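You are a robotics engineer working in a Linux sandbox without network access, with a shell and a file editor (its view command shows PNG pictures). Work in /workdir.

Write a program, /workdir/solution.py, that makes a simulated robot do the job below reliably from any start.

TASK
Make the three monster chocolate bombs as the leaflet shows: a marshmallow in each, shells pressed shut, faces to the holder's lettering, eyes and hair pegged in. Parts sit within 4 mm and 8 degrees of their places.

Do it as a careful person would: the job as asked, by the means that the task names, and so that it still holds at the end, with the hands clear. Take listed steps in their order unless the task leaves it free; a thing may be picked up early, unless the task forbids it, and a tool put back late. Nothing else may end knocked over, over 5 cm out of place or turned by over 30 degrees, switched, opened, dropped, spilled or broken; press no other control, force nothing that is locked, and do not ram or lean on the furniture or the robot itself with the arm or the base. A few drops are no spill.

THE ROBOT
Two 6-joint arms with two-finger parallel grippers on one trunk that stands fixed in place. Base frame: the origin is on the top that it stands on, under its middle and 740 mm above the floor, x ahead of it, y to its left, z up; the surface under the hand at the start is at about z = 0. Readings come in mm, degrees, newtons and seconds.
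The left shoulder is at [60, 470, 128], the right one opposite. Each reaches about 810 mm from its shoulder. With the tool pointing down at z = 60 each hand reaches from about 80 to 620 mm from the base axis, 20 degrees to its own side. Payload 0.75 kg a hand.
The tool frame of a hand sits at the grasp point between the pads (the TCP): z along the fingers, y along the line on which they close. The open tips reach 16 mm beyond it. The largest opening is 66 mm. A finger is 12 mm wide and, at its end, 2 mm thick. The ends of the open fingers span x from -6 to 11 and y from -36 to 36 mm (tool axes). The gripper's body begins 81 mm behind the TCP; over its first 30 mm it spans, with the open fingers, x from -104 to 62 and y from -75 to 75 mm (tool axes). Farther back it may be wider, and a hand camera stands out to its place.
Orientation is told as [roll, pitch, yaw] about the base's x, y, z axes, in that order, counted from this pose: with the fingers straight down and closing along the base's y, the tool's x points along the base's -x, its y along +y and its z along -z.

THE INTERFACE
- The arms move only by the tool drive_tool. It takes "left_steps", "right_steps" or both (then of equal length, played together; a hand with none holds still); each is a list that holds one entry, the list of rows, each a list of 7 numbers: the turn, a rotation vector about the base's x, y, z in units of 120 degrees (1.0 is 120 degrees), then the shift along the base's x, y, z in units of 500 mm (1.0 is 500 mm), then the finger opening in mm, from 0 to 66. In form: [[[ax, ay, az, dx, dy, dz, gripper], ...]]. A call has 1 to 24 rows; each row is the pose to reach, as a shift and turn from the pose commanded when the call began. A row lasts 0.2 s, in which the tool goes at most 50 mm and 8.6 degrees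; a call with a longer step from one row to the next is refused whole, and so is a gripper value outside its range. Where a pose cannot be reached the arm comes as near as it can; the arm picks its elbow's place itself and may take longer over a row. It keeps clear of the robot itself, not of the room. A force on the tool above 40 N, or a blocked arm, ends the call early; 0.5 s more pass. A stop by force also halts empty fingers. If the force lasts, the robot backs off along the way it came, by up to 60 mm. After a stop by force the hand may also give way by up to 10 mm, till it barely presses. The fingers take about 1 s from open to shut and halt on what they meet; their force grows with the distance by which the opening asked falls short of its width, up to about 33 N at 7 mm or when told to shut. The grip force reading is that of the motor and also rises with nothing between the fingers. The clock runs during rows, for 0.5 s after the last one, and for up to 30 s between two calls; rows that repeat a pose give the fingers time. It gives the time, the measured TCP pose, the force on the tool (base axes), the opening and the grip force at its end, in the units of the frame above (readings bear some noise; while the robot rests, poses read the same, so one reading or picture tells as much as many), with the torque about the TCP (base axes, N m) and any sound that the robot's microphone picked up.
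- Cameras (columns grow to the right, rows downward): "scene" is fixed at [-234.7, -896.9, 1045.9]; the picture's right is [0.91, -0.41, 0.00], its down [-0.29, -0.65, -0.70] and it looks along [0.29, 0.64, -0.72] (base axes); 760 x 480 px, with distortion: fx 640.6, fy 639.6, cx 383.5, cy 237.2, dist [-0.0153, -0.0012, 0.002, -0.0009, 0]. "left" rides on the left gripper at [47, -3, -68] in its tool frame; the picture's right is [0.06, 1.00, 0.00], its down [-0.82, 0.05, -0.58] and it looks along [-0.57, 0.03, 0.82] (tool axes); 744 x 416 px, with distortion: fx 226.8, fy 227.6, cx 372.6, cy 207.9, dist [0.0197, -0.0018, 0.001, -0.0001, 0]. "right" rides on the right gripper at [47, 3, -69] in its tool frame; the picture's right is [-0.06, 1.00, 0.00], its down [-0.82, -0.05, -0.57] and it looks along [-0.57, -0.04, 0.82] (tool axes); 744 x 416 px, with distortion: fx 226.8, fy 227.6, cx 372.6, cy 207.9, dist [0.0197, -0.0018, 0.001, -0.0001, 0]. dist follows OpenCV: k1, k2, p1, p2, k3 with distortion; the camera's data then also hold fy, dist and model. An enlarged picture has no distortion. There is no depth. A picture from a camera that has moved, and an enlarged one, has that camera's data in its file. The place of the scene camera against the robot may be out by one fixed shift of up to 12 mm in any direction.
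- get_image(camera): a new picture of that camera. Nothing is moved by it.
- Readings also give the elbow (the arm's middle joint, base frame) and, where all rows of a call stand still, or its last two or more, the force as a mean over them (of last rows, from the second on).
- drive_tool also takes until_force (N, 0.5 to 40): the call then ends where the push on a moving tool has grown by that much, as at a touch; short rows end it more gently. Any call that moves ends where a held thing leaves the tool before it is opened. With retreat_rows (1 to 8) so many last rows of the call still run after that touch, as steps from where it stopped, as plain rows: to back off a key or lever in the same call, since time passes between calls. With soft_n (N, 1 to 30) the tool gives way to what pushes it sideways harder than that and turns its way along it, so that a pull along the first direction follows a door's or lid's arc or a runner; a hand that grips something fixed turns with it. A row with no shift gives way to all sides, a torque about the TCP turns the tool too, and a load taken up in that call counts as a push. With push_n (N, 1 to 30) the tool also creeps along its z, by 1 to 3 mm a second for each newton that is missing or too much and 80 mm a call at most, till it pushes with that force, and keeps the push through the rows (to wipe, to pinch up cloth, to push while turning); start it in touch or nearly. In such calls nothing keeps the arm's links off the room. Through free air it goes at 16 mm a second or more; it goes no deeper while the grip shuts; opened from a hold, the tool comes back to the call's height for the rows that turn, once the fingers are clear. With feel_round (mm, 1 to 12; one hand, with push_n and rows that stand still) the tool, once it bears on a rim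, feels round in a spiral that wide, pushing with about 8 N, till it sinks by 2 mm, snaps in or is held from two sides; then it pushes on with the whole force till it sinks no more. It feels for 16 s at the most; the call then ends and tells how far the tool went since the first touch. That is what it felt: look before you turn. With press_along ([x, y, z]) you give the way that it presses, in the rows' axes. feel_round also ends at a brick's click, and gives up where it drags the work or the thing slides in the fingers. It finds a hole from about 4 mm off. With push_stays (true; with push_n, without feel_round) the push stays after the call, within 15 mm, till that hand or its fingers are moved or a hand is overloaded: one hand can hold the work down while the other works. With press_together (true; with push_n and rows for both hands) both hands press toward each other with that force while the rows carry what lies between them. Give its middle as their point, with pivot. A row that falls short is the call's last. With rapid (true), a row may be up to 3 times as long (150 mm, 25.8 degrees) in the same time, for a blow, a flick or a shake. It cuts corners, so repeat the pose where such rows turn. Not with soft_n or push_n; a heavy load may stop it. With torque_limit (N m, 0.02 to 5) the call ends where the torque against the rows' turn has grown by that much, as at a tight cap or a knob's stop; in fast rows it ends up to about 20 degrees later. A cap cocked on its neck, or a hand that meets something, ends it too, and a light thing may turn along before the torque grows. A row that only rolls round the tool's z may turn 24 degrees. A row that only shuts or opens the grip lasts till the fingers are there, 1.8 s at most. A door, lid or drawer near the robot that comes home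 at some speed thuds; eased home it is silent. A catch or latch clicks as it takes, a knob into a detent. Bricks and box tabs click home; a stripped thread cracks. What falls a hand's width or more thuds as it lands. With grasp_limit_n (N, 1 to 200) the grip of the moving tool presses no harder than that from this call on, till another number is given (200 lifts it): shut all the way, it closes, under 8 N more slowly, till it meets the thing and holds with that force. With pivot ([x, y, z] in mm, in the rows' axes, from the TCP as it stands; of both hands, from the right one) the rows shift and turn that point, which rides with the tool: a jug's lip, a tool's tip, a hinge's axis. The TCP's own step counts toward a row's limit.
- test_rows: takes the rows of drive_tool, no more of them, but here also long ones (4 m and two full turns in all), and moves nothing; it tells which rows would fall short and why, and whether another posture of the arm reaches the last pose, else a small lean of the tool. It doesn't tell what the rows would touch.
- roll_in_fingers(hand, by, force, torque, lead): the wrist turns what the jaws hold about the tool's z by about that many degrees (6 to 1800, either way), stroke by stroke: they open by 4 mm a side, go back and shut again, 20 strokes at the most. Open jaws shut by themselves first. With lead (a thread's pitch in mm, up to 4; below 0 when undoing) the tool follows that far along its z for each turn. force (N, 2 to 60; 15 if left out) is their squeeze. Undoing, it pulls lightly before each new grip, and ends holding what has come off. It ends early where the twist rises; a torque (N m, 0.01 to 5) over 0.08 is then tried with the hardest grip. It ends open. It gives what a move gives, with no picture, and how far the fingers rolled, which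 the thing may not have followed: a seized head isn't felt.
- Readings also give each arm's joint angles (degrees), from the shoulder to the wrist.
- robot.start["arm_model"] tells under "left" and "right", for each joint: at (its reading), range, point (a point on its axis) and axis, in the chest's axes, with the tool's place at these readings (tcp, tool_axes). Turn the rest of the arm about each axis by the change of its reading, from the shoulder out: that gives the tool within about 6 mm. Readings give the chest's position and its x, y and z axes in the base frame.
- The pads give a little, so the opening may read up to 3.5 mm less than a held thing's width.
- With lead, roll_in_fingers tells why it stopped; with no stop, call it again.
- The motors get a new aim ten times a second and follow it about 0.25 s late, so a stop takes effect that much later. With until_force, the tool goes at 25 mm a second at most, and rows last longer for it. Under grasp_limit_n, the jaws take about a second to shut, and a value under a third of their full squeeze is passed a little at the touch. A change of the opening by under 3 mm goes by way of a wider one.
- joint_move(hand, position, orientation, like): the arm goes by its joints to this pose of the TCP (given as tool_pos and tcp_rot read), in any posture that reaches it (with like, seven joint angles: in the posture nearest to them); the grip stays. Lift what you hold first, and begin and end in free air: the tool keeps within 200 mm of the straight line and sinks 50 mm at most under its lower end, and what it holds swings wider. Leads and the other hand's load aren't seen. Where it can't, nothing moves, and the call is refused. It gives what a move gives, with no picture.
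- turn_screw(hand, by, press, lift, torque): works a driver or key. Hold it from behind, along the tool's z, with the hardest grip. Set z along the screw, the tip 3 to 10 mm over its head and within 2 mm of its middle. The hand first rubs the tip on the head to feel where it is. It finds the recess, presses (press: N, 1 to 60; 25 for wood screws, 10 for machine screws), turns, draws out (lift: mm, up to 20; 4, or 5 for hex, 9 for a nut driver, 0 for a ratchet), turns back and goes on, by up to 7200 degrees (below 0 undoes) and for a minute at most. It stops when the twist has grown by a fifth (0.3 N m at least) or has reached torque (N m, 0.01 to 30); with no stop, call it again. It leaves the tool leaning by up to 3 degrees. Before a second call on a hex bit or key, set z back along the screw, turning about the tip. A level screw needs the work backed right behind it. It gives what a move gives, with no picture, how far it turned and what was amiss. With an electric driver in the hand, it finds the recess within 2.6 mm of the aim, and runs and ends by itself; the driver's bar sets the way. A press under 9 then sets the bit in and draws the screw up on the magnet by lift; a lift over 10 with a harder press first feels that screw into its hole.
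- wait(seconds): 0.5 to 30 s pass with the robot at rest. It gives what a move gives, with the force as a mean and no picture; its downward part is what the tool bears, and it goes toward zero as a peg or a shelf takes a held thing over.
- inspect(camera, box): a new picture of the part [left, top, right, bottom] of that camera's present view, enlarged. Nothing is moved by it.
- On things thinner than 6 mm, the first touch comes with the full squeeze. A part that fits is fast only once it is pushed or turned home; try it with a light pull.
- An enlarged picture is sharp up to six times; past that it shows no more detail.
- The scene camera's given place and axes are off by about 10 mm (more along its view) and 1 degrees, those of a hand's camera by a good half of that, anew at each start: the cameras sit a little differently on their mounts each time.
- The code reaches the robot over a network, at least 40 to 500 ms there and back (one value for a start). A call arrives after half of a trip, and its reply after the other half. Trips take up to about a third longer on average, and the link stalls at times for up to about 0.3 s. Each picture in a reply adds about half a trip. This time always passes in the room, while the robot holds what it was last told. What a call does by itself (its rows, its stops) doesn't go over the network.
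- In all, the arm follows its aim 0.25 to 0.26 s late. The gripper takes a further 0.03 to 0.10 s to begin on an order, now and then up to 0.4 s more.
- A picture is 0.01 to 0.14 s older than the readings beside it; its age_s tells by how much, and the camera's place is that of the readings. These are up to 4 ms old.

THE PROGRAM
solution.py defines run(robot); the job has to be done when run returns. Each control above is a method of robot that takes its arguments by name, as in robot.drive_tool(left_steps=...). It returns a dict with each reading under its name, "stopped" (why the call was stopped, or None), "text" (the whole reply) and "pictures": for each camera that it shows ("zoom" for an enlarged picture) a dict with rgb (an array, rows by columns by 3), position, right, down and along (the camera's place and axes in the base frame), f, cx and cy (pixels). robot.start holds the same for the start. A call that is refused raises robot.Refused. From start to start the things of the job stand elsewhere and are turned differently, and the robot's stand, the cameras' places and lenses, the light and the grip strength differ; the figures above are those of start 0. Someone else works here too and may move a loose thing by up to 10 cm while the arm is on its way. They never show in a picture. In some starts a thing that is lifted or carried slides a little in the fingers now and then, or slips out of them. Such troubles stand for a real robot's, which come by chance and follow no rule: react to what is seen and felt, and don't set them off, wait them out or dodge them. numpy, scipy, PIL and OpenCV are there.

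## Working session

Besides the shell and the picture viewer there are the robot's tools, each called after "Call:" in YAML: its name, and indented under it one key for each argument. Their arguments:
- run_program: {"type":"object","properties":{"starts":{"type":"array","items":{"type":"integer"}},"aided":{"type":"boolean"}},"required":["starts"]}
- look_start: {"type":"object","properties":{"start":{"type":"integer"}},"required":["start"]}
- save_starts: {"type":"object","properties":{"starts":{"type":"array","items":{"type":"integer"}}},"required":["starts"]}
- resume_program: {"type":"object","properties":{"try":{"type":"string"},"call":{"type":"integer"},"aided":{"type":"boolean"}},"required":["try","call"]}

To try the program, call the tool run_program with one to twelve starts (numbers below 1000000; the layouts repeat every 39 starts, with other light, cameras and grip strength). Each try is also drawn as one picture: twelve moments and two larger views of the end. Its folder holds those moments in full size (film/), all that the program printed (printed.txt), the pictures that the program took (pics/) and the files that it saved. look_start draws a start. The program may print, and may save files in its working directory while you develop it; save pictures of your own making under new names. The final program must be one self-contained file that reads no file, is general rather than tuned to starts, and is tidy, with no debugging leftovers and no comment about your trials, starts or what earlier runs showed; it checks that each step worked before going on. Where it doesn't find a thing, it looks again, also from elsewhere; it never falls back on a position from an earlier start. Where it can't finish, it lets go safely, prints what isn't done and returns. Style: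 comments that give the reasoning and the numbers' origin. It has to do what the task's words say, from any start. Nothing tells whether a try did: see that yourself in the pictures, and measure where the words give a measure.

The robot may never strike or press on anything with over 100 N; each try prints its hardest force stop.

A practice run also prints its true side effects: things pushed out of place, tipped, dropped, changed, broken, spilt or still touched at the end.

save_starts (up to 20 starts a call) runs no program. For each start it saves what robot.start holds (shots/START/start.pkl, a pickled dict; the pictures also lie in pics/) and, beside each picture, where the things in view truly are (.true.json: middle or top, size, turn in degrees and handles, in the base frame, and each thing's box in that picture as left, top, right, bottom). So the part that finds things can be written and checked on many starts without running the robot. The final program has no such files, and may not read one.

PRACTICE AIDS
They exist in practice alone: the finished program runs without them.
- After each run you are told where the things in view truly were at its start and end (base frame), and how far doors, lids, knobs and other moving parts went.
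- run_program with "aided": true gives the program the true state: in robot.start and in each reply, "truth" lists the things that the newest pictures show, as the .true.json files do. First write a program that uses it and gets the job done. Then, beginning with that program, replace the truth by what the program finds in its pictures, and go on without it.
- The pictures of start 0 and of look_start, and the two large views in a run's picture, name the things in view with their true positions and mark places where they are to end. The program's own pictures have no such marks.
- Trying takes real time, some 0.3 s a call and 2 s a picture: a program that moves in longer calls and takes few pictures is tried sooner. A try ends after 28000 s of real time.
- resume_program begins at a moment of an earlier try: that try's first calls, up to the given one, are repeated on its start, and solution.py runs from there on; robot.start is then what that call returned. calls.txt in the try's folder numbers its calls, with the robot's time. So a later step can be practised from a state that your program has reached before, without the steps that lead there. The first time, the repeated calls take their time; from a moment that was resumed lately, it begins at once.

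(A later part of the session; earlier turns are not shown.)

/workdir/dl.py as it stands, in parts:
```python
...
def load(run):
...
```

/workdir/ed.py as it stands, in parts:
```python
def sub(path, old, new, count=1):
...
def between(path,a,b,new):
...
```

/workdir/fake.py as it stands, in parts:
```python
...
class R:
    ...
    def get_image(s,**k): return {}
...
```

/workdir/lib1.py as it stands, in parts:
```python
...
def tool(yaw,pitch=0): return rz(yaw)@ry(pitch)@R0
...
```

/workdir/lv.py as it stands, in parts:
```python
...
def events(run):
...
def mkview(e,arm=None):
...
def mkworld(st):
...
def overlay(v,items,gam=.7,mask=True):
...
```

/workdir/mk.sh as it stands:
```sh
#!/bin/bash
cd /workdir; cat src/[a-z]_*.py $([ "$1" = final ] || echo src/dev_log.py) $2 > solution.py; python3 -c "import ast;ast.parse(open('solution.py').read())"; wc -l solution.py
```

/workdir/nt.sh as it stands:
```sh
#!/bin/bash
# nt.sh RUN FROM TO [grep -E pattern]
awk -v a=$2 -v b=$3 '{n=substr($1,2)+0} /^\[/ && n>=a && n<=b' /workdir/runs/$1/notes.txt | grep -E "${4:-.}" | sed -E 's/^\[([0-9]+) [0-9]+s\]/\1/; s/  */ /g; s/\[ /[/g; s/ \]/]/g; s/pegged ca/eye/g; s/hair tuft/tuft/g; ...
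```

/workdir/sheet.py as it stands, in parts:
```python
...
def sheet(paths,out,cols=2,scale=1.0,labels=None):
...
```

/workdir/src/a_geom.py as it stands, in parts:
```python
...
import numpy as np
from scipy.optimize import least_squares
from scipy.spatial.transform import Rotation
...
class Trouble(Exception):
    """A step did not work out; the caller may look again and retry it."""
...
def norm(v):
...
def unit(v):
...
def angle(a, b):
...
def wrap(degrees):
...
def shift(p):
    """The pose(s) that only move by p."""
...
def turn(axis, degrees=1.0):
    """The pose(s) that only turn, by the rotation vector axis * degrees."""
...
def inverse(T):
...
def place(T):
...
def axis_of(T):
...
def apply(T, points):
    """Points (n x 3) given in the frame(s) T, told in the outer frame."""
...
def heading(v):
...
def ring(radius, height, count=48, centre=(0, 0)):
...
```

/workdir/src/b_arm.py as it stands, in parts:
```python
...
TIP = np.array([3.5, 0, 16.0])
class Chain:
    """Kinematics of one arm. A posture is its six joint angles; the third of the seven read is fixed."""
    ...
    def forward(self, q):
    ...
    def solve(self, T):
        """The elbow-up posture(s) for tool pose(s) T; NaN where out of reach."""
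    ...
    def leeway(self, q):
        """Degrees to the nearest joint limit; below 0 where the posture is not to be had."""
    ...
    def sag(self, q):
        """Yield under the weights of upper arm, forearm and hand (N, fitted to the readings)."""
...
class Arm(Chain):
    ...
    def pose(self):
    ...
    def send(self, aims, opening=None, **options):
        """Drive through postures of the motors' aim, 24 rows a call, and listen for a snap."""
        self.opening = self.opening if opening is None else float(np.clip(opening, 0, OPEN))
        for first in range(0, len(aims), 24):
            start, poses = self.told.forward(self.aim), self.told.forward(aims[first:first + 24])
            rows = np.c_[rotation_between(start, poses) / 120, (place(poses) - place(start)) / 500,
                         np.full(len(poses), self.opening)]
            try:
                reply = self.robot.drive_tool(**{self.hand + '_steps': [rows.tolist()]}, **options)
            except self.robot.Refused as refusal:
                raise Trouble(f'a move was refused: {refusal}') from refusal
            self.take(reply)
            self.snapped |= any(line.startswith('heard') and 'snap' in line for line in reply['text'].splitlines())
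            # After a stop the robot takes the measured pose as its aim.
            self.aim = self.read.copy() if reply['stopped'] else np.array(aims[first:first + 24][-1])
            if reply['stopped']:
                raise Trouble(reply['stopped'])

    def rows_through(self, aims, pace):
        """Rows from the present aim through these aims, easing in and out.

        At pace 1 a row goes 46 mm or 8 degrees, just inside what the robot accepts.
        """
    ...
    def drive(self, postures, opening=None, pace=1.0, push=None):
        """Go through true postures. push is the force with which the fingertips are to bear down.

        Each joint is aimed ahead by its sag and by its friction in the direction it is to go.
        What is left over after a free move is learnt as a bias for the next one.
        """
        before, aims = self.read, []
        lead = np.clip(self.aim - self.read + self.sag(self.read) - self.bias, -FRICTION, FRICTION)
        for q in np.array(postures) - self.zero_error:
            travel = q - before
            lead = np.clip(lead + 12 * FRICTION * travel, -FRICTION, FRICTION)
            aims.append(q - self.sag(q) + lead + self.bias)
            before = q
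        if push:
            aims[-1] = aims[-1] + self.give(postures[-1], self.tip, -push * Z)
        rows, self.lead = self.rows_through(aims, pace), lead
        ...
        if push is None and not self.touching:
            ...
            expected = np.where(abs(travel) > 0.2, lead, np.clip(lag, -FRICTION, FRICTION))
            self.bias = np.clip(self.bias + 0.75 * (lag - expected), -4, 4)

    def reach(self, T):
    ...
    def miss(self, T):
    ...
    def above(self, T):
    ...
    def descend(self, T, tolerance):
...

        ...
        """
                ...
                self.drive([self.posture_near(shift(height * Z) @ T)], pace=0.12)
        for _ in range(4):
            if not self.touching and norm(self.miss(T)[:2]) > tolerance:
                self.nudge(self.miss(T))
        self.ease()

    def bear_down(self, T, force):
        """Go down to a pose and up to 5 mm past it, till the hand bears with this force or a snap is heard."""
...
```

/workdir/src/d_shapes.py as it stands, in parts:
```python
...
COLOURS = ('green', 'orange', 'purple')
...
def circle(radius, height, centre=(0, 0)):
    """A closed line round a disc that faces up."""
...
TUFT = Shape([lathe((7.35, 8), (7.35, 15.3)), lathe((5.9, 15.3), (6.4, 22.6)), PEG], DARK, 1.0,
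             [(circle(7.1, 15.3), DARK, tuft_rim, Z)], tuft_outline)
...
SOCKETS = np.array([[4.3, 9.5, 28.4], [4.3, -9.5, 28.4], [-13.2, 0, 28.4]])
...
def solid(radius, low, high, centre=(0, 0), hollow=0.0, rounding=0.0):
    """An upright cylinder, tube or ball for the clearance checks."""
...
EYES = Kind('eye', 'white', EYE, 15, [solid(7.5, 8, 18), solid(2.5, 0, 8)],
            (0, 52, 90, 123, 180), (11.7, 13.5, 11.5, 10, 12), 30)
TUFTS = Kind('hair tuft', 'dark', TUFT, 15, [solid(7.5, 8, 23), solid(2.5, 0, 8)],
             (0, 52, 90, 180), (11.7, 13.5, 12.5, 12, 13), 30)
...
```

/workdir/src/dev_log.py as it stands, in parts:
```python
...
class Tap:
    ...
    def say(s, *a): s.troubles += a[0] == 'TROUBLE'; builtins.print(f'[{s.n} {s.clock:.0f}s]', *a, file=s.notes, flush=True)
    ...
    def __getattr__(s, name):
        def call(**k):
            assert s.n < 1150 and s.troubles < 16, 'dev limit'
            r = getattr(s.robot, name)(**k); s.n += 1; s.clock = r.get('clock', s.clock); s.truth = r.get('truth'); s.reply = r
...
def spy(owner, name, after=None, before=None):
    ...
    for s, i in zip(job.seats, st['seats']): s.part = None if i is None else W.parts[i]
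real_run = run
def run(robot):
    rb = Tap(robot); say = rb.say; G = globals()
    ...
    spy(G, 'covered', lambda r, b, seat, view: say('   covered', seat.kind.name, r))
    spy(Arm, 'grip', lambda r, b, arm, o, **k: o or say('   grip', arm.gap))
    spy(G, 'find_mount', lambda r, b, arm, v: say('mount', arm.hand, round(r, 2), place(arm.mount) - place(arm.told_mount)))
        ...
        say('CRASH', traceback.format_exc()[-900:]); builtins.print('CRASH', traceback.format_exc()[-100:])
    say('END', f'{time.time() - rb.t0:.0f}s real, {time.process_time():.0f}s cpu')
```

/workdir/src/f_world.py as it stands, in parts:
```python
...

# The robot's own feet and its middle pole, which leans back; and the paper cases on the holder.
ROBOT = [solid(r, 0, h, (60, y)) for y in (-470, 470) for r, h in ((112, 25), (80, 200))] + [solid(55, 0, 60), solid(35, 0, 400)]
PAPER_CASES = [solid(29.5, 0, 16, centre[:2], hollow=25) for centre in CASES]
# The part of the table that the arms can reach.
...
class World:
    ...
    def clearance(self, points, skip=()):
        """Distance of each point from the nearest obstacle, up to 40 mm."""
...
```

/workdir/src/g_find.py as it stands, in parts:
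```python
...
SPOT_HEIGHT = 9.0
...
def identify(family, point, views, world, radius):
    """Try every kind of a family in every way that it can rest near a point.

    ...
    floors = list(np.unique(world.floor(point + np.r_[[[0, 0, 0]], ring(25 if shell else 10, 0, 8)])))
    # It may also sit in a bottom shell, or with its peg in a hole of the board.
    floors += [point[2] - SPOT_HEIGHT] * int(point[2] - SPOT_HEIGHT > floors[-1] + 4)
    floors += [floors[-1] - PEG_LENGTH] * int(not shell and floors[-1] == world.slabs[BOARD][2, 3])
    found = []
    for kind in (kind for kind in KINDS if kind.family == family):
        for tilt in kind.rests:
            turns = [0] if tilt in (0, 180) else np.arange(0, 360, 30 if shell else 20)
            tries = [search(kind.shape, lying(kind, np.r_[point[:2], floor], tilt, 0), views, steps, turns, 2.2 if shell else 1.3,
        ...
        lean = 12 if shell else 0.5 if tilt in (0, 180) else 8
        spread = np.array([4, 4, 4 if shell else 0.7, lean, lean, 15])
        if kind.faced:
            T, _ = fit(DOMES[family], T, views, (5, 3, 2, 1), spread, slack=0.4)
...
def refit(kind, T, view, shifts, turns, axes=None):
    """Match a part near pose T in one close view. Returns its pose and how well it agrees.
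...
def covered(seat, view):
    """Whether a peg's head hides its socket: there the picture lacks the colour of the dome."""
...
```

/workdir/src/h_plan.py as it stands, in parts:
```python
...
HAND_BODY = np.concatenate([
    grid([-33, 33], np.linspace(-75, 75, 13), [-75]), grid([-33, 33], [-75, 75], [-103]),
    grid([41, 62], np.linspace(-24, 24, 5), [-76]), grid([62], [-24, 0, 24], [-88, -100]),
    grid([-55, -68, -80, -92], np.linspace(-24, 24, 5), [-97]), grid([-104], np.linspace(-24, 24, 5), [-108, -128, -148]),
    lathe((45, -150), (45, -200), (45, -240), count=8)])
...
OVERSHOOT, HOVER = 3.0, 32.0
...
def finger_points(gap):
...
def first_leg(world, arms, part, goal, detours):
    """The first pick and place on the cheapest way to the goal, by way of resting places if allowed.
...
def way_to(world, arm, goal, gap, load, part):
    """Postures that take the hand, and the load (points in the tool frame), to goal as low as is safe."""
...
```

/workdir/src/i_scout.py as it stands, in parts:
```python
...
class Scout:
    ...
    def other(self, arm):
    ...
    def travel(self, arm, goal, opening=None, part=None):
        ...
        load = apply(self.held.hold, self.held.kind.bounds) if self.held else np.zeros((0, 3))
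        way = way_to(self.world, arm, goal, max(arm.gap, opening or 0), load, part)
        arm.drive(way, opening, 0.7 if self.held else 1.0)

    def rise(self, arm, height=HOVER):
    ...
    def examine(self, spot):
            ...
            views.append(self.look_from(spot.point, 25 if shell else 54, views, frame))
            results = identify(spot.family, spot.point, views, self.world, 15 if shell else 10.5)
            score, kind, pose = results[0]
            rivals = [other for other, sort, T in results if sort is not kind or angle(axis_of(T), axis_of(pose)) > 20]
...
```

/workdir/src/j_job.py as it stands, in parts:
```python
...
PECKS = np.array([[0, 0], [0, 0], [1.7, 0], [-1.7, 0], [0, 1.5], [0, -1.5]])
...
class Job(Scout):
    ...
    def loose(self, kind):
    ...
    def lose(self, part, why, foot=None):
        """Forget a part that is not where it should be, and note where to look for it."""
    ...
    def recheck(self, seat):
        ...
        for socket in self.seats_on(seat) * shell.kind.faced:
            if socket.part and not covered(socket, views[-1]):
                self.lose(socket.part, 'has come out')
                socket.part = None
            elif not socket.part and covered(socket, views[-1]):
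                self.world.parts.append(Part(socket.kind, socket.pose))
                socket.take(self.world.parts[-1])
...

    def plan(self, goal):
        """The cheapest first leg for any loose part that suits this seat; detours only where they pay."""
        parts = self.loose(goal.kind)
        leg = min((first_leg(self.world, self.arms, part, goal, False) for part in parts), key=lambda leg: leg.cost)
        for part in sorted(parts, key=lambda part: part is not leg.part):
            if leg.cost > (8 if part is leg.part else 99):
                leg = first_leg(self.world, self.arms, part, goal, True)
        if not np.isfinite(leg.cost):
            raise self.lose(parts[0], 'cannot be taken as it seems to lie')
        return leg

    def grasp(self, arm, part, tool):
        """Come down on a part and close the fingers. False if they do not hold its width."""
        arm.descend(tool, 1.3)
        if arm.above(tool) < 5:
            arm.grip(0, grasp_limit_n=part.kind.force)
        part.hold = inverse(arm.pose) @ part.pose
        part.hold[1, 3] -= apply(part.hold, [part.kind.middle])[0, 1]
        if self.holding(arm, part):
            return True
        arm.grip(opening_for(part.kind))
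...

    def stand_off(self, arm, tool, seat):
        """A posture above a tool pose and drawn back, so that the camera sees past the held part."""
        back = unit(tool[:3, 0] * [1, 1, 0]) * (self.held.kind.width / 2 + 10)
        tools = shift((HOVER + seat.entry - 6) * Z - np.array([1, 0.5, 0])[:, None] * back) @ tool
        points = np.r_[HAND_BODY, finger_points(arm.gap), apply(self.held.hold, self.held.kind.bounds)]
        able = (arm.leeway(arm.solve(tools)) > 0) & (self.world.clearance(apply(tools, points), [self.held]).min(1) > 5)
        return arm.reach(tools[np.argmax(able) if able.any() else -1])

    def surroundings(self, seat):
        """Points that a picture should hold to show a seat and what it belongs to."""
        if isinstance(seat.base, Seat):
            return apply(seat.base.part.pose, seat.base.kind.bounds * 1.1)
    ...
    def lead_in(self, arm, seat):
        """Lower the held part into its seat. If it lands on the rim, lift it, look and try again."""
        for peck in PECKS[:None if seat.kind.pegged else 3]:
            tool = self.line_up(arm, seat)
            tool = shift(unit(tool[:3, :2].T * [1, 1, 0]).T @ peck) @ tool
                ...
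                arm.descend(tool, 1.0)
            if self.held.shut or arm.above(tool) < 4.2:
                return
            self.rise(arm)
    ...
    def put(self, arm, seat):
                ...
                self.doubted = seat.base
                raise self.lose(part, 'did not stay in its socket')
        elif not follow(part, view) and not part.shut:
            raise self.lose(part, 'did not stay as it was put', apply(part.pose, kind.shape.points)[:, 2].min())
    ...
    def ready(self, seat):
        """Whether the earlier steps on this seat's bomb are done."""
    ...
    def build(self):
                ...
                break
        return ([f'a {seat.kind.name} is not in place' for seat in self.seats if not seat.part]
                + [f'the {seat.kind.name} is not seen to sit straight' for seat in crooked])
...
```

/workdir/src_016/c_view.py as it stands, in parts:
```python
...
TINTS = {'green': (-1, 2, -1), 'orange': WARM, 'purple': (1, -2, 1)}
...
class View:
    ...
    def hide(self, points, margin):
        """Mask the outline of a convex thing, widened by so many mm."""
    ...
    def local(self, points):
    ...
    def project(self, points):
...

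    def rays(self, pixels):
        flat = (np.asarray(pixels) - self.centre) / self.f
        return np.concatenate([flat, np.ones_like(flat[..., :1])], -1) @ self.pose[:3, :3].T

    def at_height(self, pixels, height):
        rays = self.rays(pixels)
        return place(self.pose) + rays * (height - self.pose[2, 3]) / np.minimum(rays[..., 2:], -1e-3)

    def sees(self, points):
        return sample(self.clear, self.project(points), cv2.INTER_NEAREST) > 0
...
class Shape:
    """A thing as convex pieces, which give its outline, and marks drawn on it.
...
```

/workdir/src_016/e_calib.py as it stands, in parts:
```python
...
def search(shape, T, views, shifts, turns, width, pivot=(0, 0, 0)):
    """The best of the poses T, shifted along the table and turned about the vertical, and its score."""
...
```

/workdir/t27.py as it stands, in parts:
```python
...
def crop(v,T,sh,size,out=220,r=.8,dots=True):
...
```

View /workdir/v/s1.png

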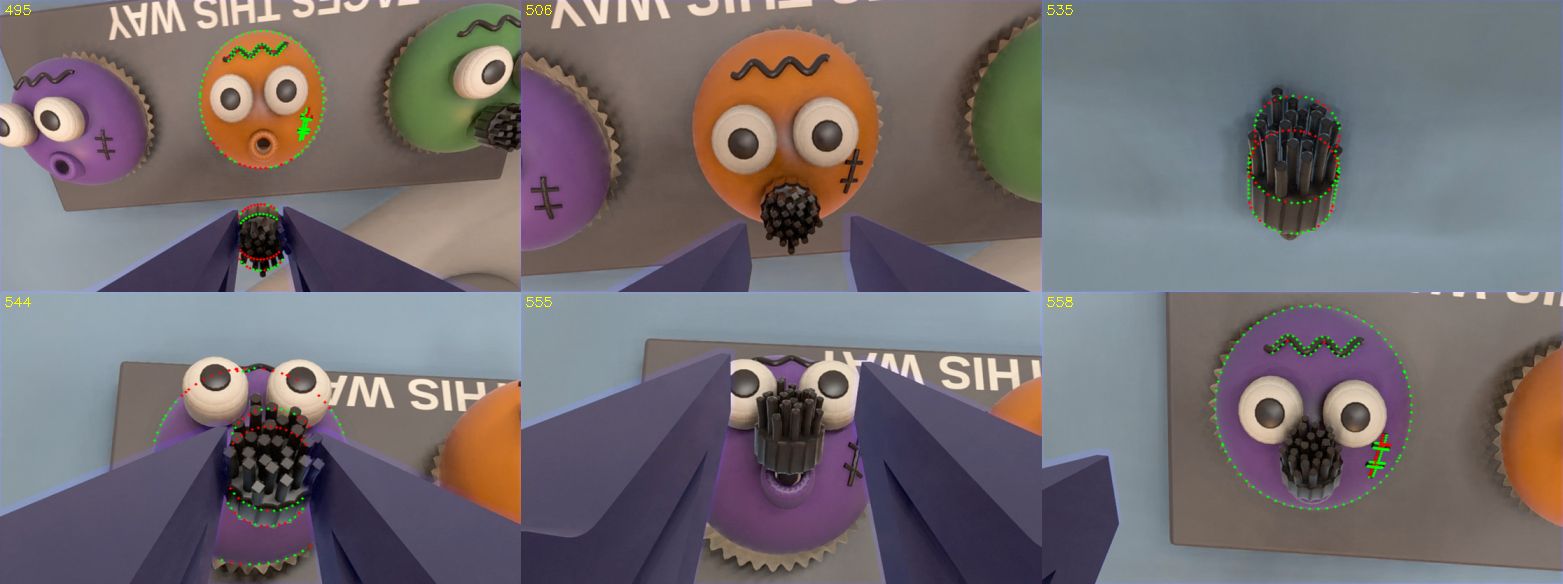

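```bash
cd /workdir && for r in 019_start0 019_start21 018_start6 016_start9; do echo $r; grep -E " bear 6" runs/$r/notes.txt | sed -E 's/.*miss \[ *([^]]*)\].*/\1/' | awk '{printf "%s ", -$3} END {print ""}'; done; cat dl.py | head -30; cat ed.py
```

```text
019_start0
-1.1 -0.4 -1.3 0.4 -1.4 -0.5 -0.8 -0.6 3.7 
019_start21
-1.3 -0.8 -1.2 -1.4 -0.8 -0.7 0.5 -0.3 -1.5 
018_start6

016_start9

# dev helpers: load logs
import pickle,cv2,numpy as np,glob,runpy,sys,types
from sheet import sheet
np.set_printoptions(precision=2,suppress=True,linewidth=220)
def core(*names):
    m=types.ModuleType('core'); sys.modules['core']=m
    for f in sorted(glob.glob('/workdir/src/[a-z]_*.py')):
        if not names or f.split('/')[-1][0] in names: exec(compile(open(f).read(),f,'exec'),m.__dict__)
    return {k:v for k,v in m.__dict__.items() if not k.startswith('__')}
def load(run):
    L=[];f=open(f'/workdir/runs/{run}/log.pkl','rb');last=None
    while True:
        try: e=pickle.load(f)
        except EOFError: break
        for p in e['r']['pictures'].values(): p['rgb']=cv2.imdecode(p['rgb'],1)
        if 'left_tool_pos' in e['r']: last=e['r']
        e['last']=last; e.setdefault('tag',None); e['pic']=next(iter(e['r']['pictures'].values()),None); L.append(e)
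    return L
def bgr(p,gam=.7): return (255*(p[...,::-1]/255.)**gam).astype(np.uint8)
def sub(path, old, new, count=1):
    s=open(path).read(); assert old in s, (path, old[:60]); open(path,'w').write(s.replace(old,new,count))
def between(path,a,b,new):
    s=open(path).read(); i=s.index(a); j=s.index(b,i) if b else len(s); open(path,'w').write(s[:i]+new+s[j:])
```

```bash
cd /workdir && cat > t41.py <<'E'
from lv import *
ims=[];lab=[]
for run,ns in (('019_start0',(558,560,562,564)),('019_start21',None),('019_start2',(689,754))):
    E=events(run)
    if ns is None: ns=[e['view'] for e in E if e['what']=='base'][-3:]
    for e in E:
        if e['what']=='view' and e['n'] in ns:
            b=[x for x in E if x['what']=='base' and x['view']==e['n']]
            if not b: continue
            F=b[-1]['pose']; it=[]
            seats=[(k,F@shift(s-8*Z)) for k,s in zip((EYES,EYES,TUFTS),SOCKETS)]
            out=[]
            for k,T in seats:
                v=mkview(e)
                T2,s=refit(k,T,v,[2,2,0.5],[4,4,0.01]); it.append((k.shape,T2))
                out.append(f'{s:.2f} {(apply(T2,[k.middle])-apply(T,[k.middle]))[0].round(1)} {angle(axis_of(T2),axis_of(T)):.0f}')
            print(run,e['n'],*out,sep=' | '); ims.append(overlay(mkview(e),it)); lab.append(e['n'])
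sheet(ims,'v/s1.png',3,.7,lab)
E
python3 t41.py
```

```text
019_start0 | 558 | 0.95 [ 0.7  0.2 -0.1] 0 | 0.94 [ 0.1 -0.4  0.1] 1 | 0.35 [ 4.  -2.1 -0.1] 4
019_start0 | 560 | 0.95 [ 0.3  0.2 -0.1] 1 | 0.96 [-0.  -0.1 -0.1] 0 | 0.72 [ 0.1 -0.2 -0. ] 2
019_start0 | 562 | 0.95 [-0.1 -0.   0.1] 2 | 0.95 [ 0.4 -0.2  0.2] 1 | 0.71 [ 0.1 -0.3 -0.1] 1
019_start0 | 564 | 0.94 [ 0.6 -0.   0.1] 1 | 0.94 [ 0.1 -0.5  0.1] 1 | 0.42 [ 3.5 -2.6 -0.1] 5
019_start21 | 526 | 0.97 [-0.3  0.3 -0.3] 0 | 0.93 [-0.2  0.6 -0.3] 2 | 0.44 [-1.7  0.3  0. ] 3
019_start21 | 528 | 0.95 [-0.3  0.1 -0.2] 1 | 0.90 [-0.5  0.7 -0.1] 3 | 0.46 [-2.  -0.2  0.1] 3
019_start21 | 531 | 0.95 [-0.2 -0.1  0.1] 1 | 0.83 [-0.2  0.1  0. ] 1 | 0.44 [-2.3 -0.6 -0. ] 1
019_start2 | 689 | 0.94 [0.2 0.2 0.1] 0 | 0.26 [-2.7 -0.  -0. ] 2 | 0.44 [-1.3 -0.5 -0.1] 2
019_start2 | 754 | 0.98 [ 0.2  0.3 -0.2] 2 | 0.26 [-1.5 -2.5  0. ] 6 | 0.41 [-0.1 -2.6 -0.1] 2
```

View /workdir/v/s1.png

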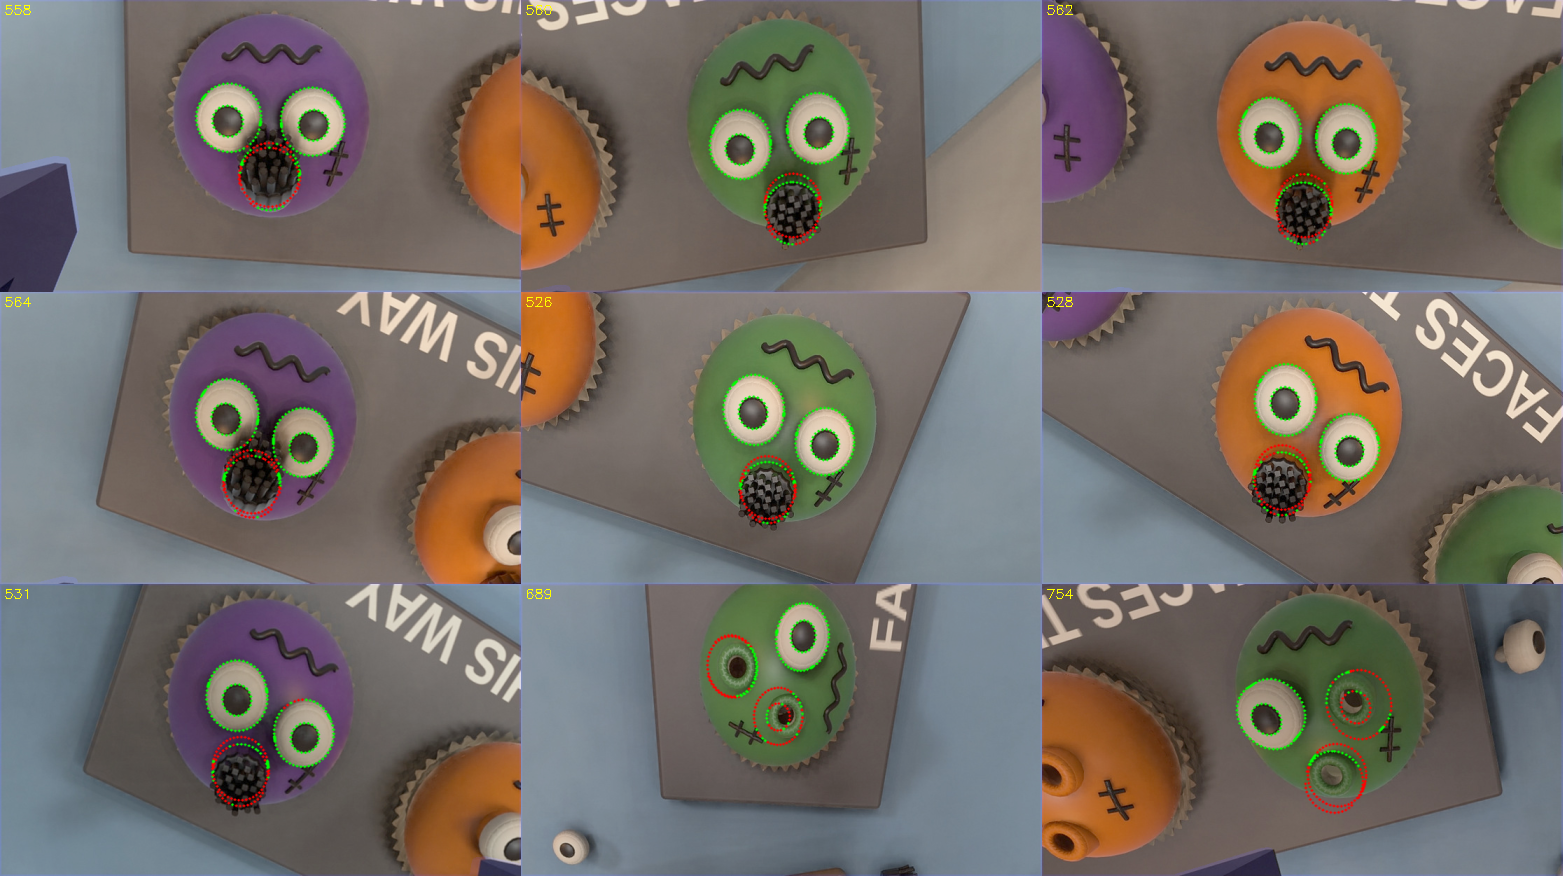

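```bash
cd /workdir && W=210 ./nt.sh 019_start21 440 600 'truth|base|hold|bear'; python3 - <<'E'
import json,glob,collections
S=collections.defaultdict(set)
for s in range(39):
    for f in glob.glob(f'/workdir/shots/{s}/pics/*.true.json'):
        d=json.load(open(f))
        for t in (d if isinstance(d,list) else d.get('things',d)):
            if 'tuft' in t['name']: S[tuple(t['size'])].add(s)
print(S)
E
cat t27.py
```

```text
447 bear 6 miss [-0.4 -1 0.7] gap 13.5 0>-0.6/1 0>-0.3/1 0>-0.4/2 3>-0.0/-0 6>-0.4/2 9>0.1/7 0>0.1/4 
450 truth mm[291 -76 45] t0 y67; eye[287 -87 78] t0 y-46; pB[292 -77 38] t0 y6; eye[288 -67 78] t0 y41;
453 truth tuft[197 10 24] t0 y108;
460 truth gB[290 94 38] t0 y90; eye[286 104 78] t0 y21; mm[289 92 45] t0 y-21; eye[286 85 78] t0 y123; tuft[321 93 118] t1 y33;
460 hold tuft 0.74 ok gap 13.4 moved [0.9 -0 0 0.2 -0.8 0.1] [319 91.9 106.9] tilt 0.6@-156 yaw -71
460 base gF 0.88 ok moved [-0.7 -0.9 -1.6 0.3 0 -0.7] [288.9 92.4 48.5] tilt 0.4@-88 yaw 177
471 bear 6 miss [-0 -0.3 -0.5] gap 13.4 0>0.5/1 0>1.7/2 0>1.8/2 0>0.9/1 3>0.6/6 6>0.4/9 0>0.1/6 
474 truth gB[289 94 38] t0 y90; eye[286 104 78] t0 y21; mm[288 92 45] t0 y-21; eye[285 85 78] t0 y123; tuft[303 93 81] t0 y29;
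477 truth tuft[343 -348 24] t0 y159;
484 truth eye[287 18 78] t0 y-166; oB[291 9 38] t0 y172; mm[291 10 45] t0 y-45; eye[287 0 78] t0 y-122; tuft[323 7 120] t0 y-135;
484 hold tuft 0.74 ok gap 13.4 moved [0.8 0.1 -0.7 -0.8 -0.9 -0.1] [322.4 5.1 107.7] tilt 1.7@138 yaw 63
484 base oF 0.83 ok moved [-0.9 -0.1 -2.2 -0 0.6 -0.1] [289.4 7.5 48.4] tilt 0.6@1 yaw 179
495 bear 6 miss [-0.4 1 0.3] gap 13.3 0>3.2/1 3>-2.6/1 3>-0.3/5 3>0.0/0 6>-0.3/8 0>0.1/2 
498 truth eye[285 18 78] t0 y-165; oB[290 9 38] t0 y172; mm[290 10 45] t0 y-45; eye[285 -1 78] t0 y-122; tuft[303 8 81] t0 y-135;
500 truth tuft[374 82 24] t0 y-89;
509 truth mm[291 -76 45] t0 y67; tuft[322 -81 110] t2 y2; eye[287 -87 78] t0 y-46; pB[292 -77 38] t0 y6; eye[288 -67 78] t0 y41;
509 hold tuft 0.65 ok gap 13.3 moved [1.4 0 -1.2 -0.6 -2.1 0] [321.3 -82.2 96.7] tilt 1.2@139 yaw 111
509 base pF 0.82 ok moved [-0.2 0.9 -1.3 0.4 0.6 -0.9] [290.1 -78.3 48.4] tilt 0.7@-29 yaw 178
520 bear 6 miss [-0.1 -0 1.5] gap 13.3 0>2.1/1 0>2.9/2 3>-0.5/2 3>-1.5/2 3>-0.1/2 6>-0.1/8 0>0.0/4 
523 truth mm[289 -76 45] t0 y67; tuft[303 -77 81] t0 y8; eye[286 -86 78] t0 y-46; pB[290 -77 38] t0 y6; eye[286 -67 78] t0 y42;
526 truth gB[289 94 38] t0 y90; eye[286 104 78] t0 y21; mm[288 92 45] t0 y-21; eye[285 85 78] t0 y123; tuft[303 93 81] t0 y29;
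526 base gF 0.91 ok moved [-0.8 0.2 -1.3 0.5 -0 0.1] [288 92.7 48.7] tilt 0.5@-90 yaw 177
528 truth eye[285 18 78] t0 y-165; oB[290 9 38] t0 y172; mm[290 10 45] t0 y-45; eye[285 -1 78] t0 y-122; tuft[303 8 81] t0 y-135;
528 base oF 0.91 ok moved [-1.1 0.1 -1.7 0.7 0 0.6] [288.3 7.6 48.9] tilt 0.7@-89 yaw 179
531 truth mm[289 -76 45] t0 y67; tuft[303 -77 81] t0 y8; eye[286 -86 78] t0 y-46; pB[290 -77 38] t0 y6; eye[286 -67 78] t0 y42;
531 base pF 0.91 ok moved [-1.4 0.2 -0.9 0.4 0.2 0.6] [288.6 -78 48.8] tilt 0.5@-69 yaw 179
defaultdict(<class 'set'>, {(15.0, 15.0, 23.0): {0, 1, 2, 3, 4, 5, 6, 7, 8, 9, 10, 11, 12, 13, 14, 15, 16, 17, 18, 19, 20, 21, 22, 23, 24, 25, 26, 27, 28, 29, 30, 31, 32, 33, 34, 35, 36, 37, 38}})
from lv import *
B=pickle.load(open('bench13.pkl','rb'))
def bview(d):
    v=View.__new__(View); v.rgb=cv2.imdecode(d['jpg'],1)[...,::-1].copy(); v.f,v.centre,v.pose=d['f'],d['centre'],d['pose']; v.clear=np.unpackbits(d['clear']).reshape(d['shape']); v.channels={}; return v
def crop(v,T,sh,size,out=220,r=.8,dots=True):
    c=v.project(apply(T,[sh.points.mean(0)]))[0]; d=v.local(place(T))[2]; h=size*v.f/d; k=out/(2*h)
    im=cv2.warpAffine(bgr(v.rgb),np.array([[k,0,out/2-k*c[0]],[0,k,out/2-k*c[1]]]),(out,out),flags=cv2.INTER_CUBIC)
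    for e in sh.edges(v,T,r) if dots else []:
        for p,w in zip((v.project(apply(T,e.points))-c)*k+out/2,e.weights/np.maximum(e.worth,1e-3)*(abs(e.misfit(T))<.3)): cv2.circle(im,tuple((p*16).astype(int)),16,(0,255,0) if w>.5 else (0,0,255),-1,cv2.LINE_AA,4)
    return im
if __name__=='__main__':
    E=events('014_start9'); VE={e['n']:e for e in E if e['what']=='view'}; ims=[];lab=[]
    for e in E:
        if e['what']=='identify' and e['n'] in (83,105,114,119,124,136,210):
            s,k,T=e['result'][0]
            for n in e['views']: ims.append(crop(mkview(VE[n]),T,KN[k].shape,15)); lab.append(f'{n} {s:.2f}')
    sheet(ims,'v/s1.png',6,1,lab)
```

```bash
cd /workdir && cat > t42.py <<'E'
from t27 import *
ims=[];lab=[]
for run,ns in (('019_start0',(558,560,562)),('019_start21',(526,528,531))):
    E=events(run)
    for e in E:
        if e['what']=='view' and e['n'] in ns:
            F=[x for x in E if x['what']=='base' and x['view']==e['n']][-1]['pose']; T=F@shift(SOCKETS[2]-8*Z); v=mkview(e)
            ims.append(crop(v,T,TUFT,15,380,dots=False)); lab.append(f"{e['n']} {angle(place(v.pose)-place(T),Z):.0f}")
            im=ims[-1]; c=v.project(apply(T,[TUFT.points.mean(0)]))[0]; d=v.local(place(T))[2]; k=380/(2*15*v.f/d)
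            for r,h,col in ((7.35,8,(255,0,0)),(7.35,15.3,(0,255,0)),(6.4,22.6,(0,0,255))):
                for p in (v.project(apply(T,ring(r,h,30)))-c)*k+190: cv2.circle(im,tuple(np.int32(p)),1,col,-1)
sheet(ims,'v/s1.png',3,1,lab)
E
python3 t42.py
```

```text
(no output)
```

View /workdir/v/s1.png

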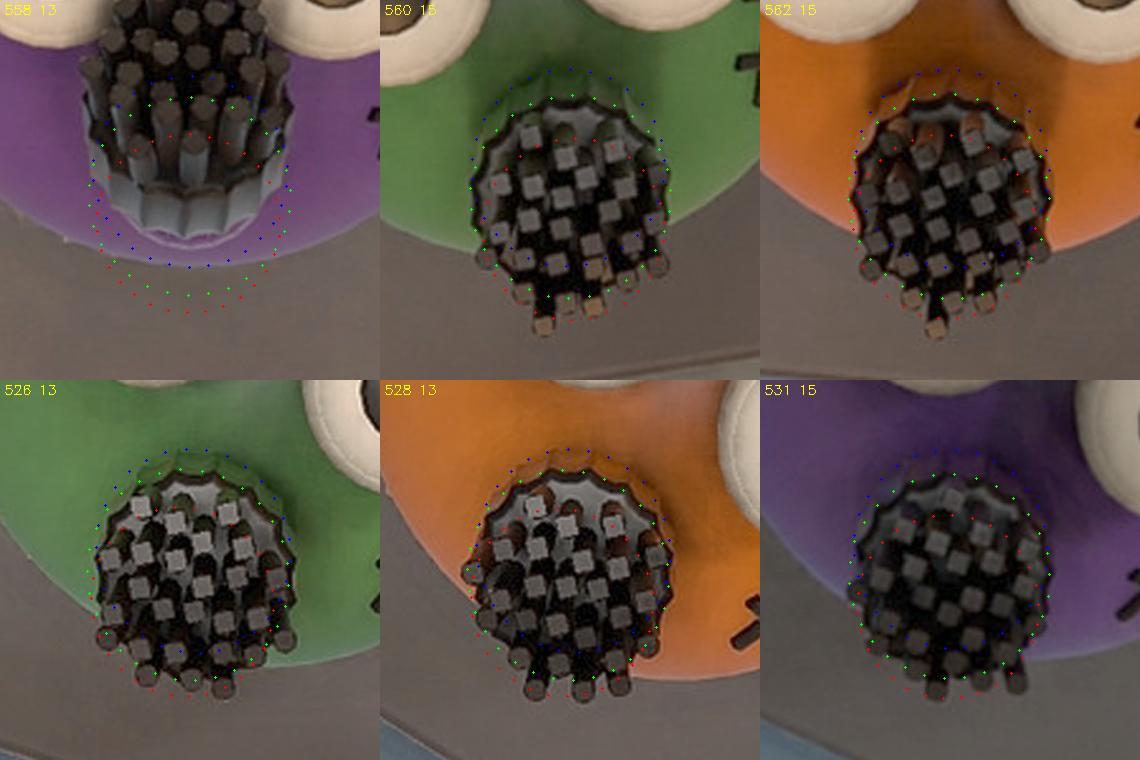

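```bash
cd /workdir && rm -rf src_019 && cp -r src src_019 && cat > e1.py <<'E'
from ed import *
sub('src/f_world.py', '''# The robot's own feet and its middle pole, which leans back; and the paper cases on the holder.
ROBOT = [solid(r, 0, h, (60, y)) for y in (-470, 470) for r, h in ((112, 25), (80, 200))] + [solid(55, 0, 60), solid(35, 0, 400)]
''', '''# The robot's shoulders and middle pole, as wide as its own guard takes them (mapped with test_rows).
ROBOT = [solid(r, 0, h, (60, y)) for y in (-470, 470) for r, h in ((120, 92), (72, 200))] + [solid(58, 0, 66), solid(36, 0, 400)]
''')
sub('src/b_arm.py', '''            if reply['stopped']:
                raise Trouble(reply['stopped'])
''', '''            if reply['stopped']:
                raise Trouble(reply['stopped'])
            if 'out of reach' in reply['text']:
                # The robot's aim has stayed where the arm got to.
                self.aim = self.read - self.sag(self.read) + self.bias + self.lead
                raise Trouble(f'the {self.hand} arm fell short of a pose')
''')
sub('src/b_arm.py', '''            self.bias = np.clip(self.bias + 0.75 * (lag - expected), -4, 4)
''', '''            bias = self.bias + 0.75 * (lag - expected)
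            # No joint is off by more than 3 degrees; any excess is an error in the aim as kept here.
            self.bias = np.clip(bias, -3, 3)
            self.aim = self.aim - (bias - self.bias)
''')
sub('src/i_scout.py', '''        way = way_to(self.world, arm, goal, max(arm.gap, opening or 0), load, part)
        arm.drive(way, opening, 0.7 if self.held else 1.0)
''', '''        for _ in range(4):
            arm.drive(way_to(self.world, arm, goal, max(arm.gap, opening or 0), load, part), opening, 0.7 if self.held else 1.0)
            if norm(arm.miss(arm.forward(goal))) < 20:
                return
        raise Trouble(f'the {arm.hand} arm does not follow its aim')
''')
sub('src/c_view.py', '''    def rays(self, pixels):
        flat = (np.asarray(pixels) - self.centre) / self.f
        return np.concatenate([flat, np.ones_like(flat[..., :1])], -1) @ self.pose[:3, :3].T

    def at_height(self, pixels, height):
        rays = self.rays(pixels)
        return place(self.pose) + rays * (height - self.pose[2, 3]) / np.minimum(rays[..., 2:], -1e-3)

''', '')
open('src/g_find.py','a').write('''

def upright_in(seat, view):
    """Whether a peg stands straight in its socket: from above, the rim of its head is centred there."""
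    rim = Shape([ring(7.4, 15)], tuple(np.negative(TINTS[seat.base.kind.family])), 1.0)
    T, _ = search(rim, seat.pose, [view], [np.arange(-6, 6.1, 0.5)] * 2, [0], 1.0)
    return covered(seat, view) and norm(place(T) - place(seat.pose)) < 1.8
''')
E
python3 e1.py; cat > t41.py <<'E'
from lv import *
for run,ns in (('019_start0',(558,560,562,564)),('019_start21',None),('019_start2',(689,754))):
    E=events(run)
    if ns is None: ns=[e['view'] for e in E if e['what']=='base'][-3:]
    for e in E:
        if e['what']=='view' and e['n'] in ns:
            b=[x for x in E if x['what']=='base' and x['view']==e['n']][-1]
            F=b['pose']; out=[]; v=mkview(e)
            for s in SOCKETS:
                T0=F@shift(s-8*Z)
                rim = Shape([ring(7.4, 15)], tuple(np.negative(TINTS[b['kind'].split()[0]])), 1.0)
                T,sc=search(rim,T0,[v],[np.arange(-6, 6.1, 0.5)] * 2,[0],1.0)
                out.append(f'{sc:.2f} {place(T)-place(T0)}')
            print(run,e['n'],*out,sep=' | ')
E
python3 t41.py; python3 - <<'E'
import sys; sys.path.insert(0,'/workdir')
from lv import *
for run in ('019_start0','019_start21'):
    E=events(run); a=Chain('left'); m=[]
    for e in E:
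        if e['what']=='drive' and e['push'] is None and e['pace']>0.6:
            m.append(norm(apply(a.forward(e['goal']),[TIP])-apply(a.forward(e['read']),[TIP]))[0])
    print(run,np.percentile(m,[50,90,99,100]))
E
```

```text
019_start0 | 558 | 0.89 [ 0.5 -0.5  0. ] | 0.94 [ 0.5 -0.5  0. ] | 0.76 [ 5. -2.  0.]
019_start0 | 560 | 0.99 [1. 0. 0.] | 0.97 [ 0.5 -0.5  0. ] | 0.66 [ 0.5 -0.5  0. ]
019_start0 | 562 | 1.00 [0. 0. 0.] | 0.98 [ 0.5 -1.   0. ] | 0.69 [ 1.  -0.5  0. ]
019_start0 | 564 | 0.90 [1. 0. 0.] | 0.91 [ 0.5 -1.   0. ] | 0.77 [ 4.5 -2.5  0. ]
019_start21 | 526 | 0.99 [-0.5  0.   0. ] | 0.98 [-1.   0.5  0. ] | 0.70 [0.5 0.5 0. ]
019_start21 | 528 | 0.98 [-0.5 -0.5  0. ] | 0.99 [-1.  0.  0.] | 0.76 [-1.   0.5  0. ]
019_start21 | 531 | 1.00 [-0.5  0.   0. ] | 0.98 [-0.5 -0.5  0. ] | 0.71 [-0.5  0.   0. ]
019_start2 | 689 | 1.00 [0. 0. 0.] | 0.30 [-3.5  5.   0. ] | 0.34 [ 5. -4.  0.]
019_start2 | 754 | 0.81 [ 0. -1.  0.] | 0.33 [-3.   3.5  0. ] | 0.28 [ 5.5 -5.5  0. ]
019_start0 [ 3.22  6.12 11.57 14.03]
019_start21 [2.57 5.08 7.15 7.2 ]
```

```bash
cd /workdir && cat > e2.py <<'E'
from ed import *
sub('src/g_find.py', "place(seat.pose)) < 1.8", "place(seat.pose)) < 2")
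sub('src/g_find.py', '''    # It may also sit in a bottom shell, or with its peg in a hole of the board.
    floors += [point[2] - SPOT_HEIGHT] * int(point[2] - SPOT_HEIGHT > floors[-1] + 4)
''', '''    # It may also sit in a bottom shell, lean in a face's socket, or stand in a hole of the board.
    perched = int(point[2] - SPOT_HEIGHT > floors[-1] + 4)
    floors += [point[2] - SPOT_HEIGHT] * perched
''')
sub('src/g_find.py', '''        for tilt in kind.rests:
''', '''        for tilt in kind.rests + (20, 36) * perched * kind.pegged:
''')
sub('src/g_find.py', '''        spread = np.array([4, 4, 4 if shell else 0.7, lean, lean, 15])
''', '''        spread = np.array([4, 4, 4 if shell else 0.7 + 2 * perched, lean, lean, 15])
''')
sub('src/i_scout.py', '''            results = identify(spot.family, spot.point, views, self.world, 15 if shell else 10.5)
''', '''            for other in self.world.parts:
                if other.kind.width < 30 and 11 < norm(other.centre - spot.point) < 35:
                    views[-1].hide(apply(other.pose, other.kind.shape.points), 0.5)
            results = identify(spot.family, spot.point, views, self.world, 15 if shell else 10.5)
''')
sub('src/j_job.py', '''            if socket.part and not covered(socket, views[-1]):
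                self.lose(socket.part, 'has come out')
                socket.part = None
            elif not socket.part and covered(socket, views[-1]):
''', '''            filled = upright_in(socket, views[-1])
            if socket.part and not filled:
                print('Trouble:', self.lose(socket.part, 'is not straight in its socket', socket.pose[2, 3] + 4))
                socket.part = None
            elif filled and not socket.part:
                self.world.parts = [part for part in self.world.parts if norm(place(part.pose) - place(socket.pose)) > 7]
''')
sub('src/j_job.py', '''                raise self.lose(part, 'did not stay in its socket')
''', '''                raise self.lose(part, 'did not stay in its socket', seat.pose[2, 3] + 4)
''')
between('src/j_job.py', '    def plan(self, goal):', '    def grasp(self', '''    def plan(self, goal):
        """The first leg toward filling a seat.

        Like parts are shared out among the like seats so that few need a detour, which counts as 12.
        """
        parts = self.loose(goal.kind)
        seats = [goal] + [seat for seat in self.seats if seat.kind is goal.kind and seat is not goal and not seat.part and self.ready(seat)]
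        legs = [[first_leg(self.world, self.arms, part, seat, False) for part in parts] for seat in seats[:len(parts)]]
        costs = np.minimum([[leg.cost for leg in row] for row in legs], 12)
        # Easy parts go first, which makes room round the others.
        costs[0] *= 1.1
        leg = legs[0][linear_sum_assignment(costs)[1][0]]
        for part in sorted(parts, key=lambda part: part is not leg.part):
            if leg.cost > (8 if part is leg.part else 99):
                leg = first_leg(self.world, self.arms, part, goal, True)
        if not np.isfinite(leg.cost):
            raise self.lose(parts[0], 'cannot be taken as it seems to lie')
        return leg

''')
sub('src/a_geom.py','import least_squares','import least_squares, linear_sum_assignment')
between('src/j_job.py', '    def stand_off(self', '    def surroundings(self', '''    def stand_off(self, arm, tool, seat):
        """A posture above a tool pose, drawn back till the camera sees the seat clear of the held part."""
        part = self.held
        tools = shift((HOVER + seat.entry - 6) * Z - np.arange(0, 61, 4)[:, None] * unit(tool[:3, 0] * [1, 1, 0])) @ tool
        points = np.r_[HAND_BODY, finger_points(arm.gap), apply(part.hold, part.kind.bounds)]
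        able = (arm.leeway(arm.solve(tools)) > 0) & (self.world.clearance(apply(tools, points), [part]).min(1) > 5)
        held, placed = (apply(T @ part.hold, [part.kind.middle])[..., 0, :] - place(arm.mount) for T in (np.eye(4), inverse(tools) @ tool))
        apart = heading(placed[:, [2, 0]]) - heading(held[[2, 0]])
        return arm.reach(tools[np.argmin(abs(apart - (11.5 + 0.26 * part.kind.width)) + 99 * ~able + 0.01 * np.arange(len(tools)))])

''')
sub('src/j_job.py', '''        for peck in PECKS[:None if seat.kind.pegged else 3]:
''', '''        for tries, peck in enumerate(PECKS[:None if seat.kind.pegged else 3]):
''')
sub('src/j_job.py', '''            if self.held.shut or arm.above(tool) < 4.2:
''', '''            # Heights are good to 2 mm, seldom worse; a peg on the rim stands 8 mm too high.
            if self.held.shut or arm.above(tool) < (2.5 if seat.kind.pegged and not tries else 4.2):
''')
sub('src/j_job.py', '''[f'a {seat.kind.name} is not in place' for seat''', '''[f'one {seat.kind.name} is not in place' for seat''')
E
python3 e2.py; ./mk.sh; cat > t43.py <<'E'
from lv import *
import time
E=events('019_start0'); V={e['n']:e for e in E if e['what']=='view'}
for ns in ((555,),(558,),(558,564),(555,558,564)):
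    vs=[mkview(V[n]) for n in ns]; W=mkworld(V[564]['state'])
    F=[x for x in E if x['what']=='base' and x['view']==558][-1]['pose']; S=F@shift(SOCKETS[2]-8*Z)
    pt=place(S)+[0,0,4+9]
    for v in vs:
        for o in W.parts:
            if o.kind is EYES and 11<norm(o.centre-pt)<35: v.hide(apply(o.pose,o.kind.shape.points),.5)
    t=time.time(); r=identify('dark',pt,vs,W,10.5)
    print(ns,[(round(s,2),apply(T,[k.middle])[0].round(1),round(angle(axis_of(T),Z))) for s,k,T in r[:3]],round(time.time()-t,1))
E
python3 t43.py
```

```text
2105 solution.py
(555,) [(np.float64(0.64), array([270.5,  98.7,  84.3]), 180), (np.float64(0.64), array([272.3,  97. ,  76.9]), 104), (np.float64(0.63), array([270.1,  99.2,  83.1]), 35)] 0.4
(558,) [(np.float64(0.78), array([269.2,  98.7,  82.5]), 34), (np.float64(0.75), array([271.8,  97.6,  83.5]), 180), (np.float64(0.7), array([271.1,  98.3,  84.4]), 20)] 0.4
(558, 564) [(np.float64(0.78), array([271.7,  97.6,  83.6]), 180), (np.float64(0.78), array([269.7,  98.6,  82.9]), 30), (np.float64(0.73), array([271. ,  98.4,  85. ]), 23)] 0.7
(555, 558, 564) [(np.float64(0.74), array([272.1,  97.4,  85.1]), 180), (np.float64(0.7), array([269.8,  99. ,  83.5]), 33), (np.float64(0.67), array([270.6,  98.1,  81.1]), 13)] 1.1
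```

```bash
cd /workdir && python3 - <<'E'
from ed import *
sub('src/dev_log.py', '''    say('END',''', '''    try: verdict(robot, say, rb)
    except Exception: say('VERDICT failed', traceback.format_exc()[-300:])
    say('END',''')
sub('src/dev_log.py', '''real_run = run
''', '''def verdict(robot, say, rb):
    truth = robot.get_image(camera='scene').get('truth')
    if not truth: return
    h = next(t for t in truth if 'holder' in t['name']); H = shift([*h['centre'][:2], 0]) @ turn(Z, h['yaw']); worst = []; yaws = []
    def local(t): return apply(inverse(H), [t['centre']])[0]
    def near(name, p):
        c = [t for t in truth if name in t['name']]
        if not c: worst.append((0, 0, name + '?')); return np.array(p)
        t = min(c, key=lambda t: norm(local(t) - p)); worst.append((round(float(norm(local(t) - p)), 1), min(t.get('tilt') or 0, 180 - (t.get('tilt') or 0) if 'marsh' in name else 999), name)); return local(t)
    for colour, x in zip(COLOURS, (-85, 0, 85)):
        near(colour + ' bottom', [x, 0, 38]); near('marsh', [x, 0, 45]); a, b, c = near('eye', [x + 9.5, -4.3, 78]), near('eye', [x - 9.5, -4.3, 78]), near('tuft', [x, 13.2, 81])
        yaws.append(int(round((heading(a - b) + wrap(heading(c - (a + b) / 2) - 90)) / 2)))
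    text = f"VERDICT off {max(worst)[::2]} tilt {max(w[1] for w in worst)} yaws {yaws} unseen {sum('?' in w[2] for w in worst)} troubles {rb.troubles}"
    say(text); builtins.print(text)
real_run = run
''')
sub('src/dev_log.py', "assert s.n < 1150 and s.troubles < 16", "assert s.n < 1100 and s.troubles < 10")
sub('src/dev_log.py', "    spy(Arm, 'grip',", "    spy(G, 'upright_in', lambda r, b, seat, view: r or say('   upright', seat.kind.name, r))\n    spy(Arm, 'grip',")
E
./mk.sh; cat > sm.sh <<'E'
#!/bin/bash
# sm.sh NNN : troubles of all runs with that number
for d in /workdir/runs/$1_*; do r=$(basename $d); echo "== $r"; W=${W:-150} /workdir/nt.sh $r 0 9999 "TROUBLE|STOPPED|CRASH|VERDICT|END|RESULT| via |DO (search|find)|out of reach$2"; done
E
chmod +x sm.sh
```

```text
2122 solution.py
```

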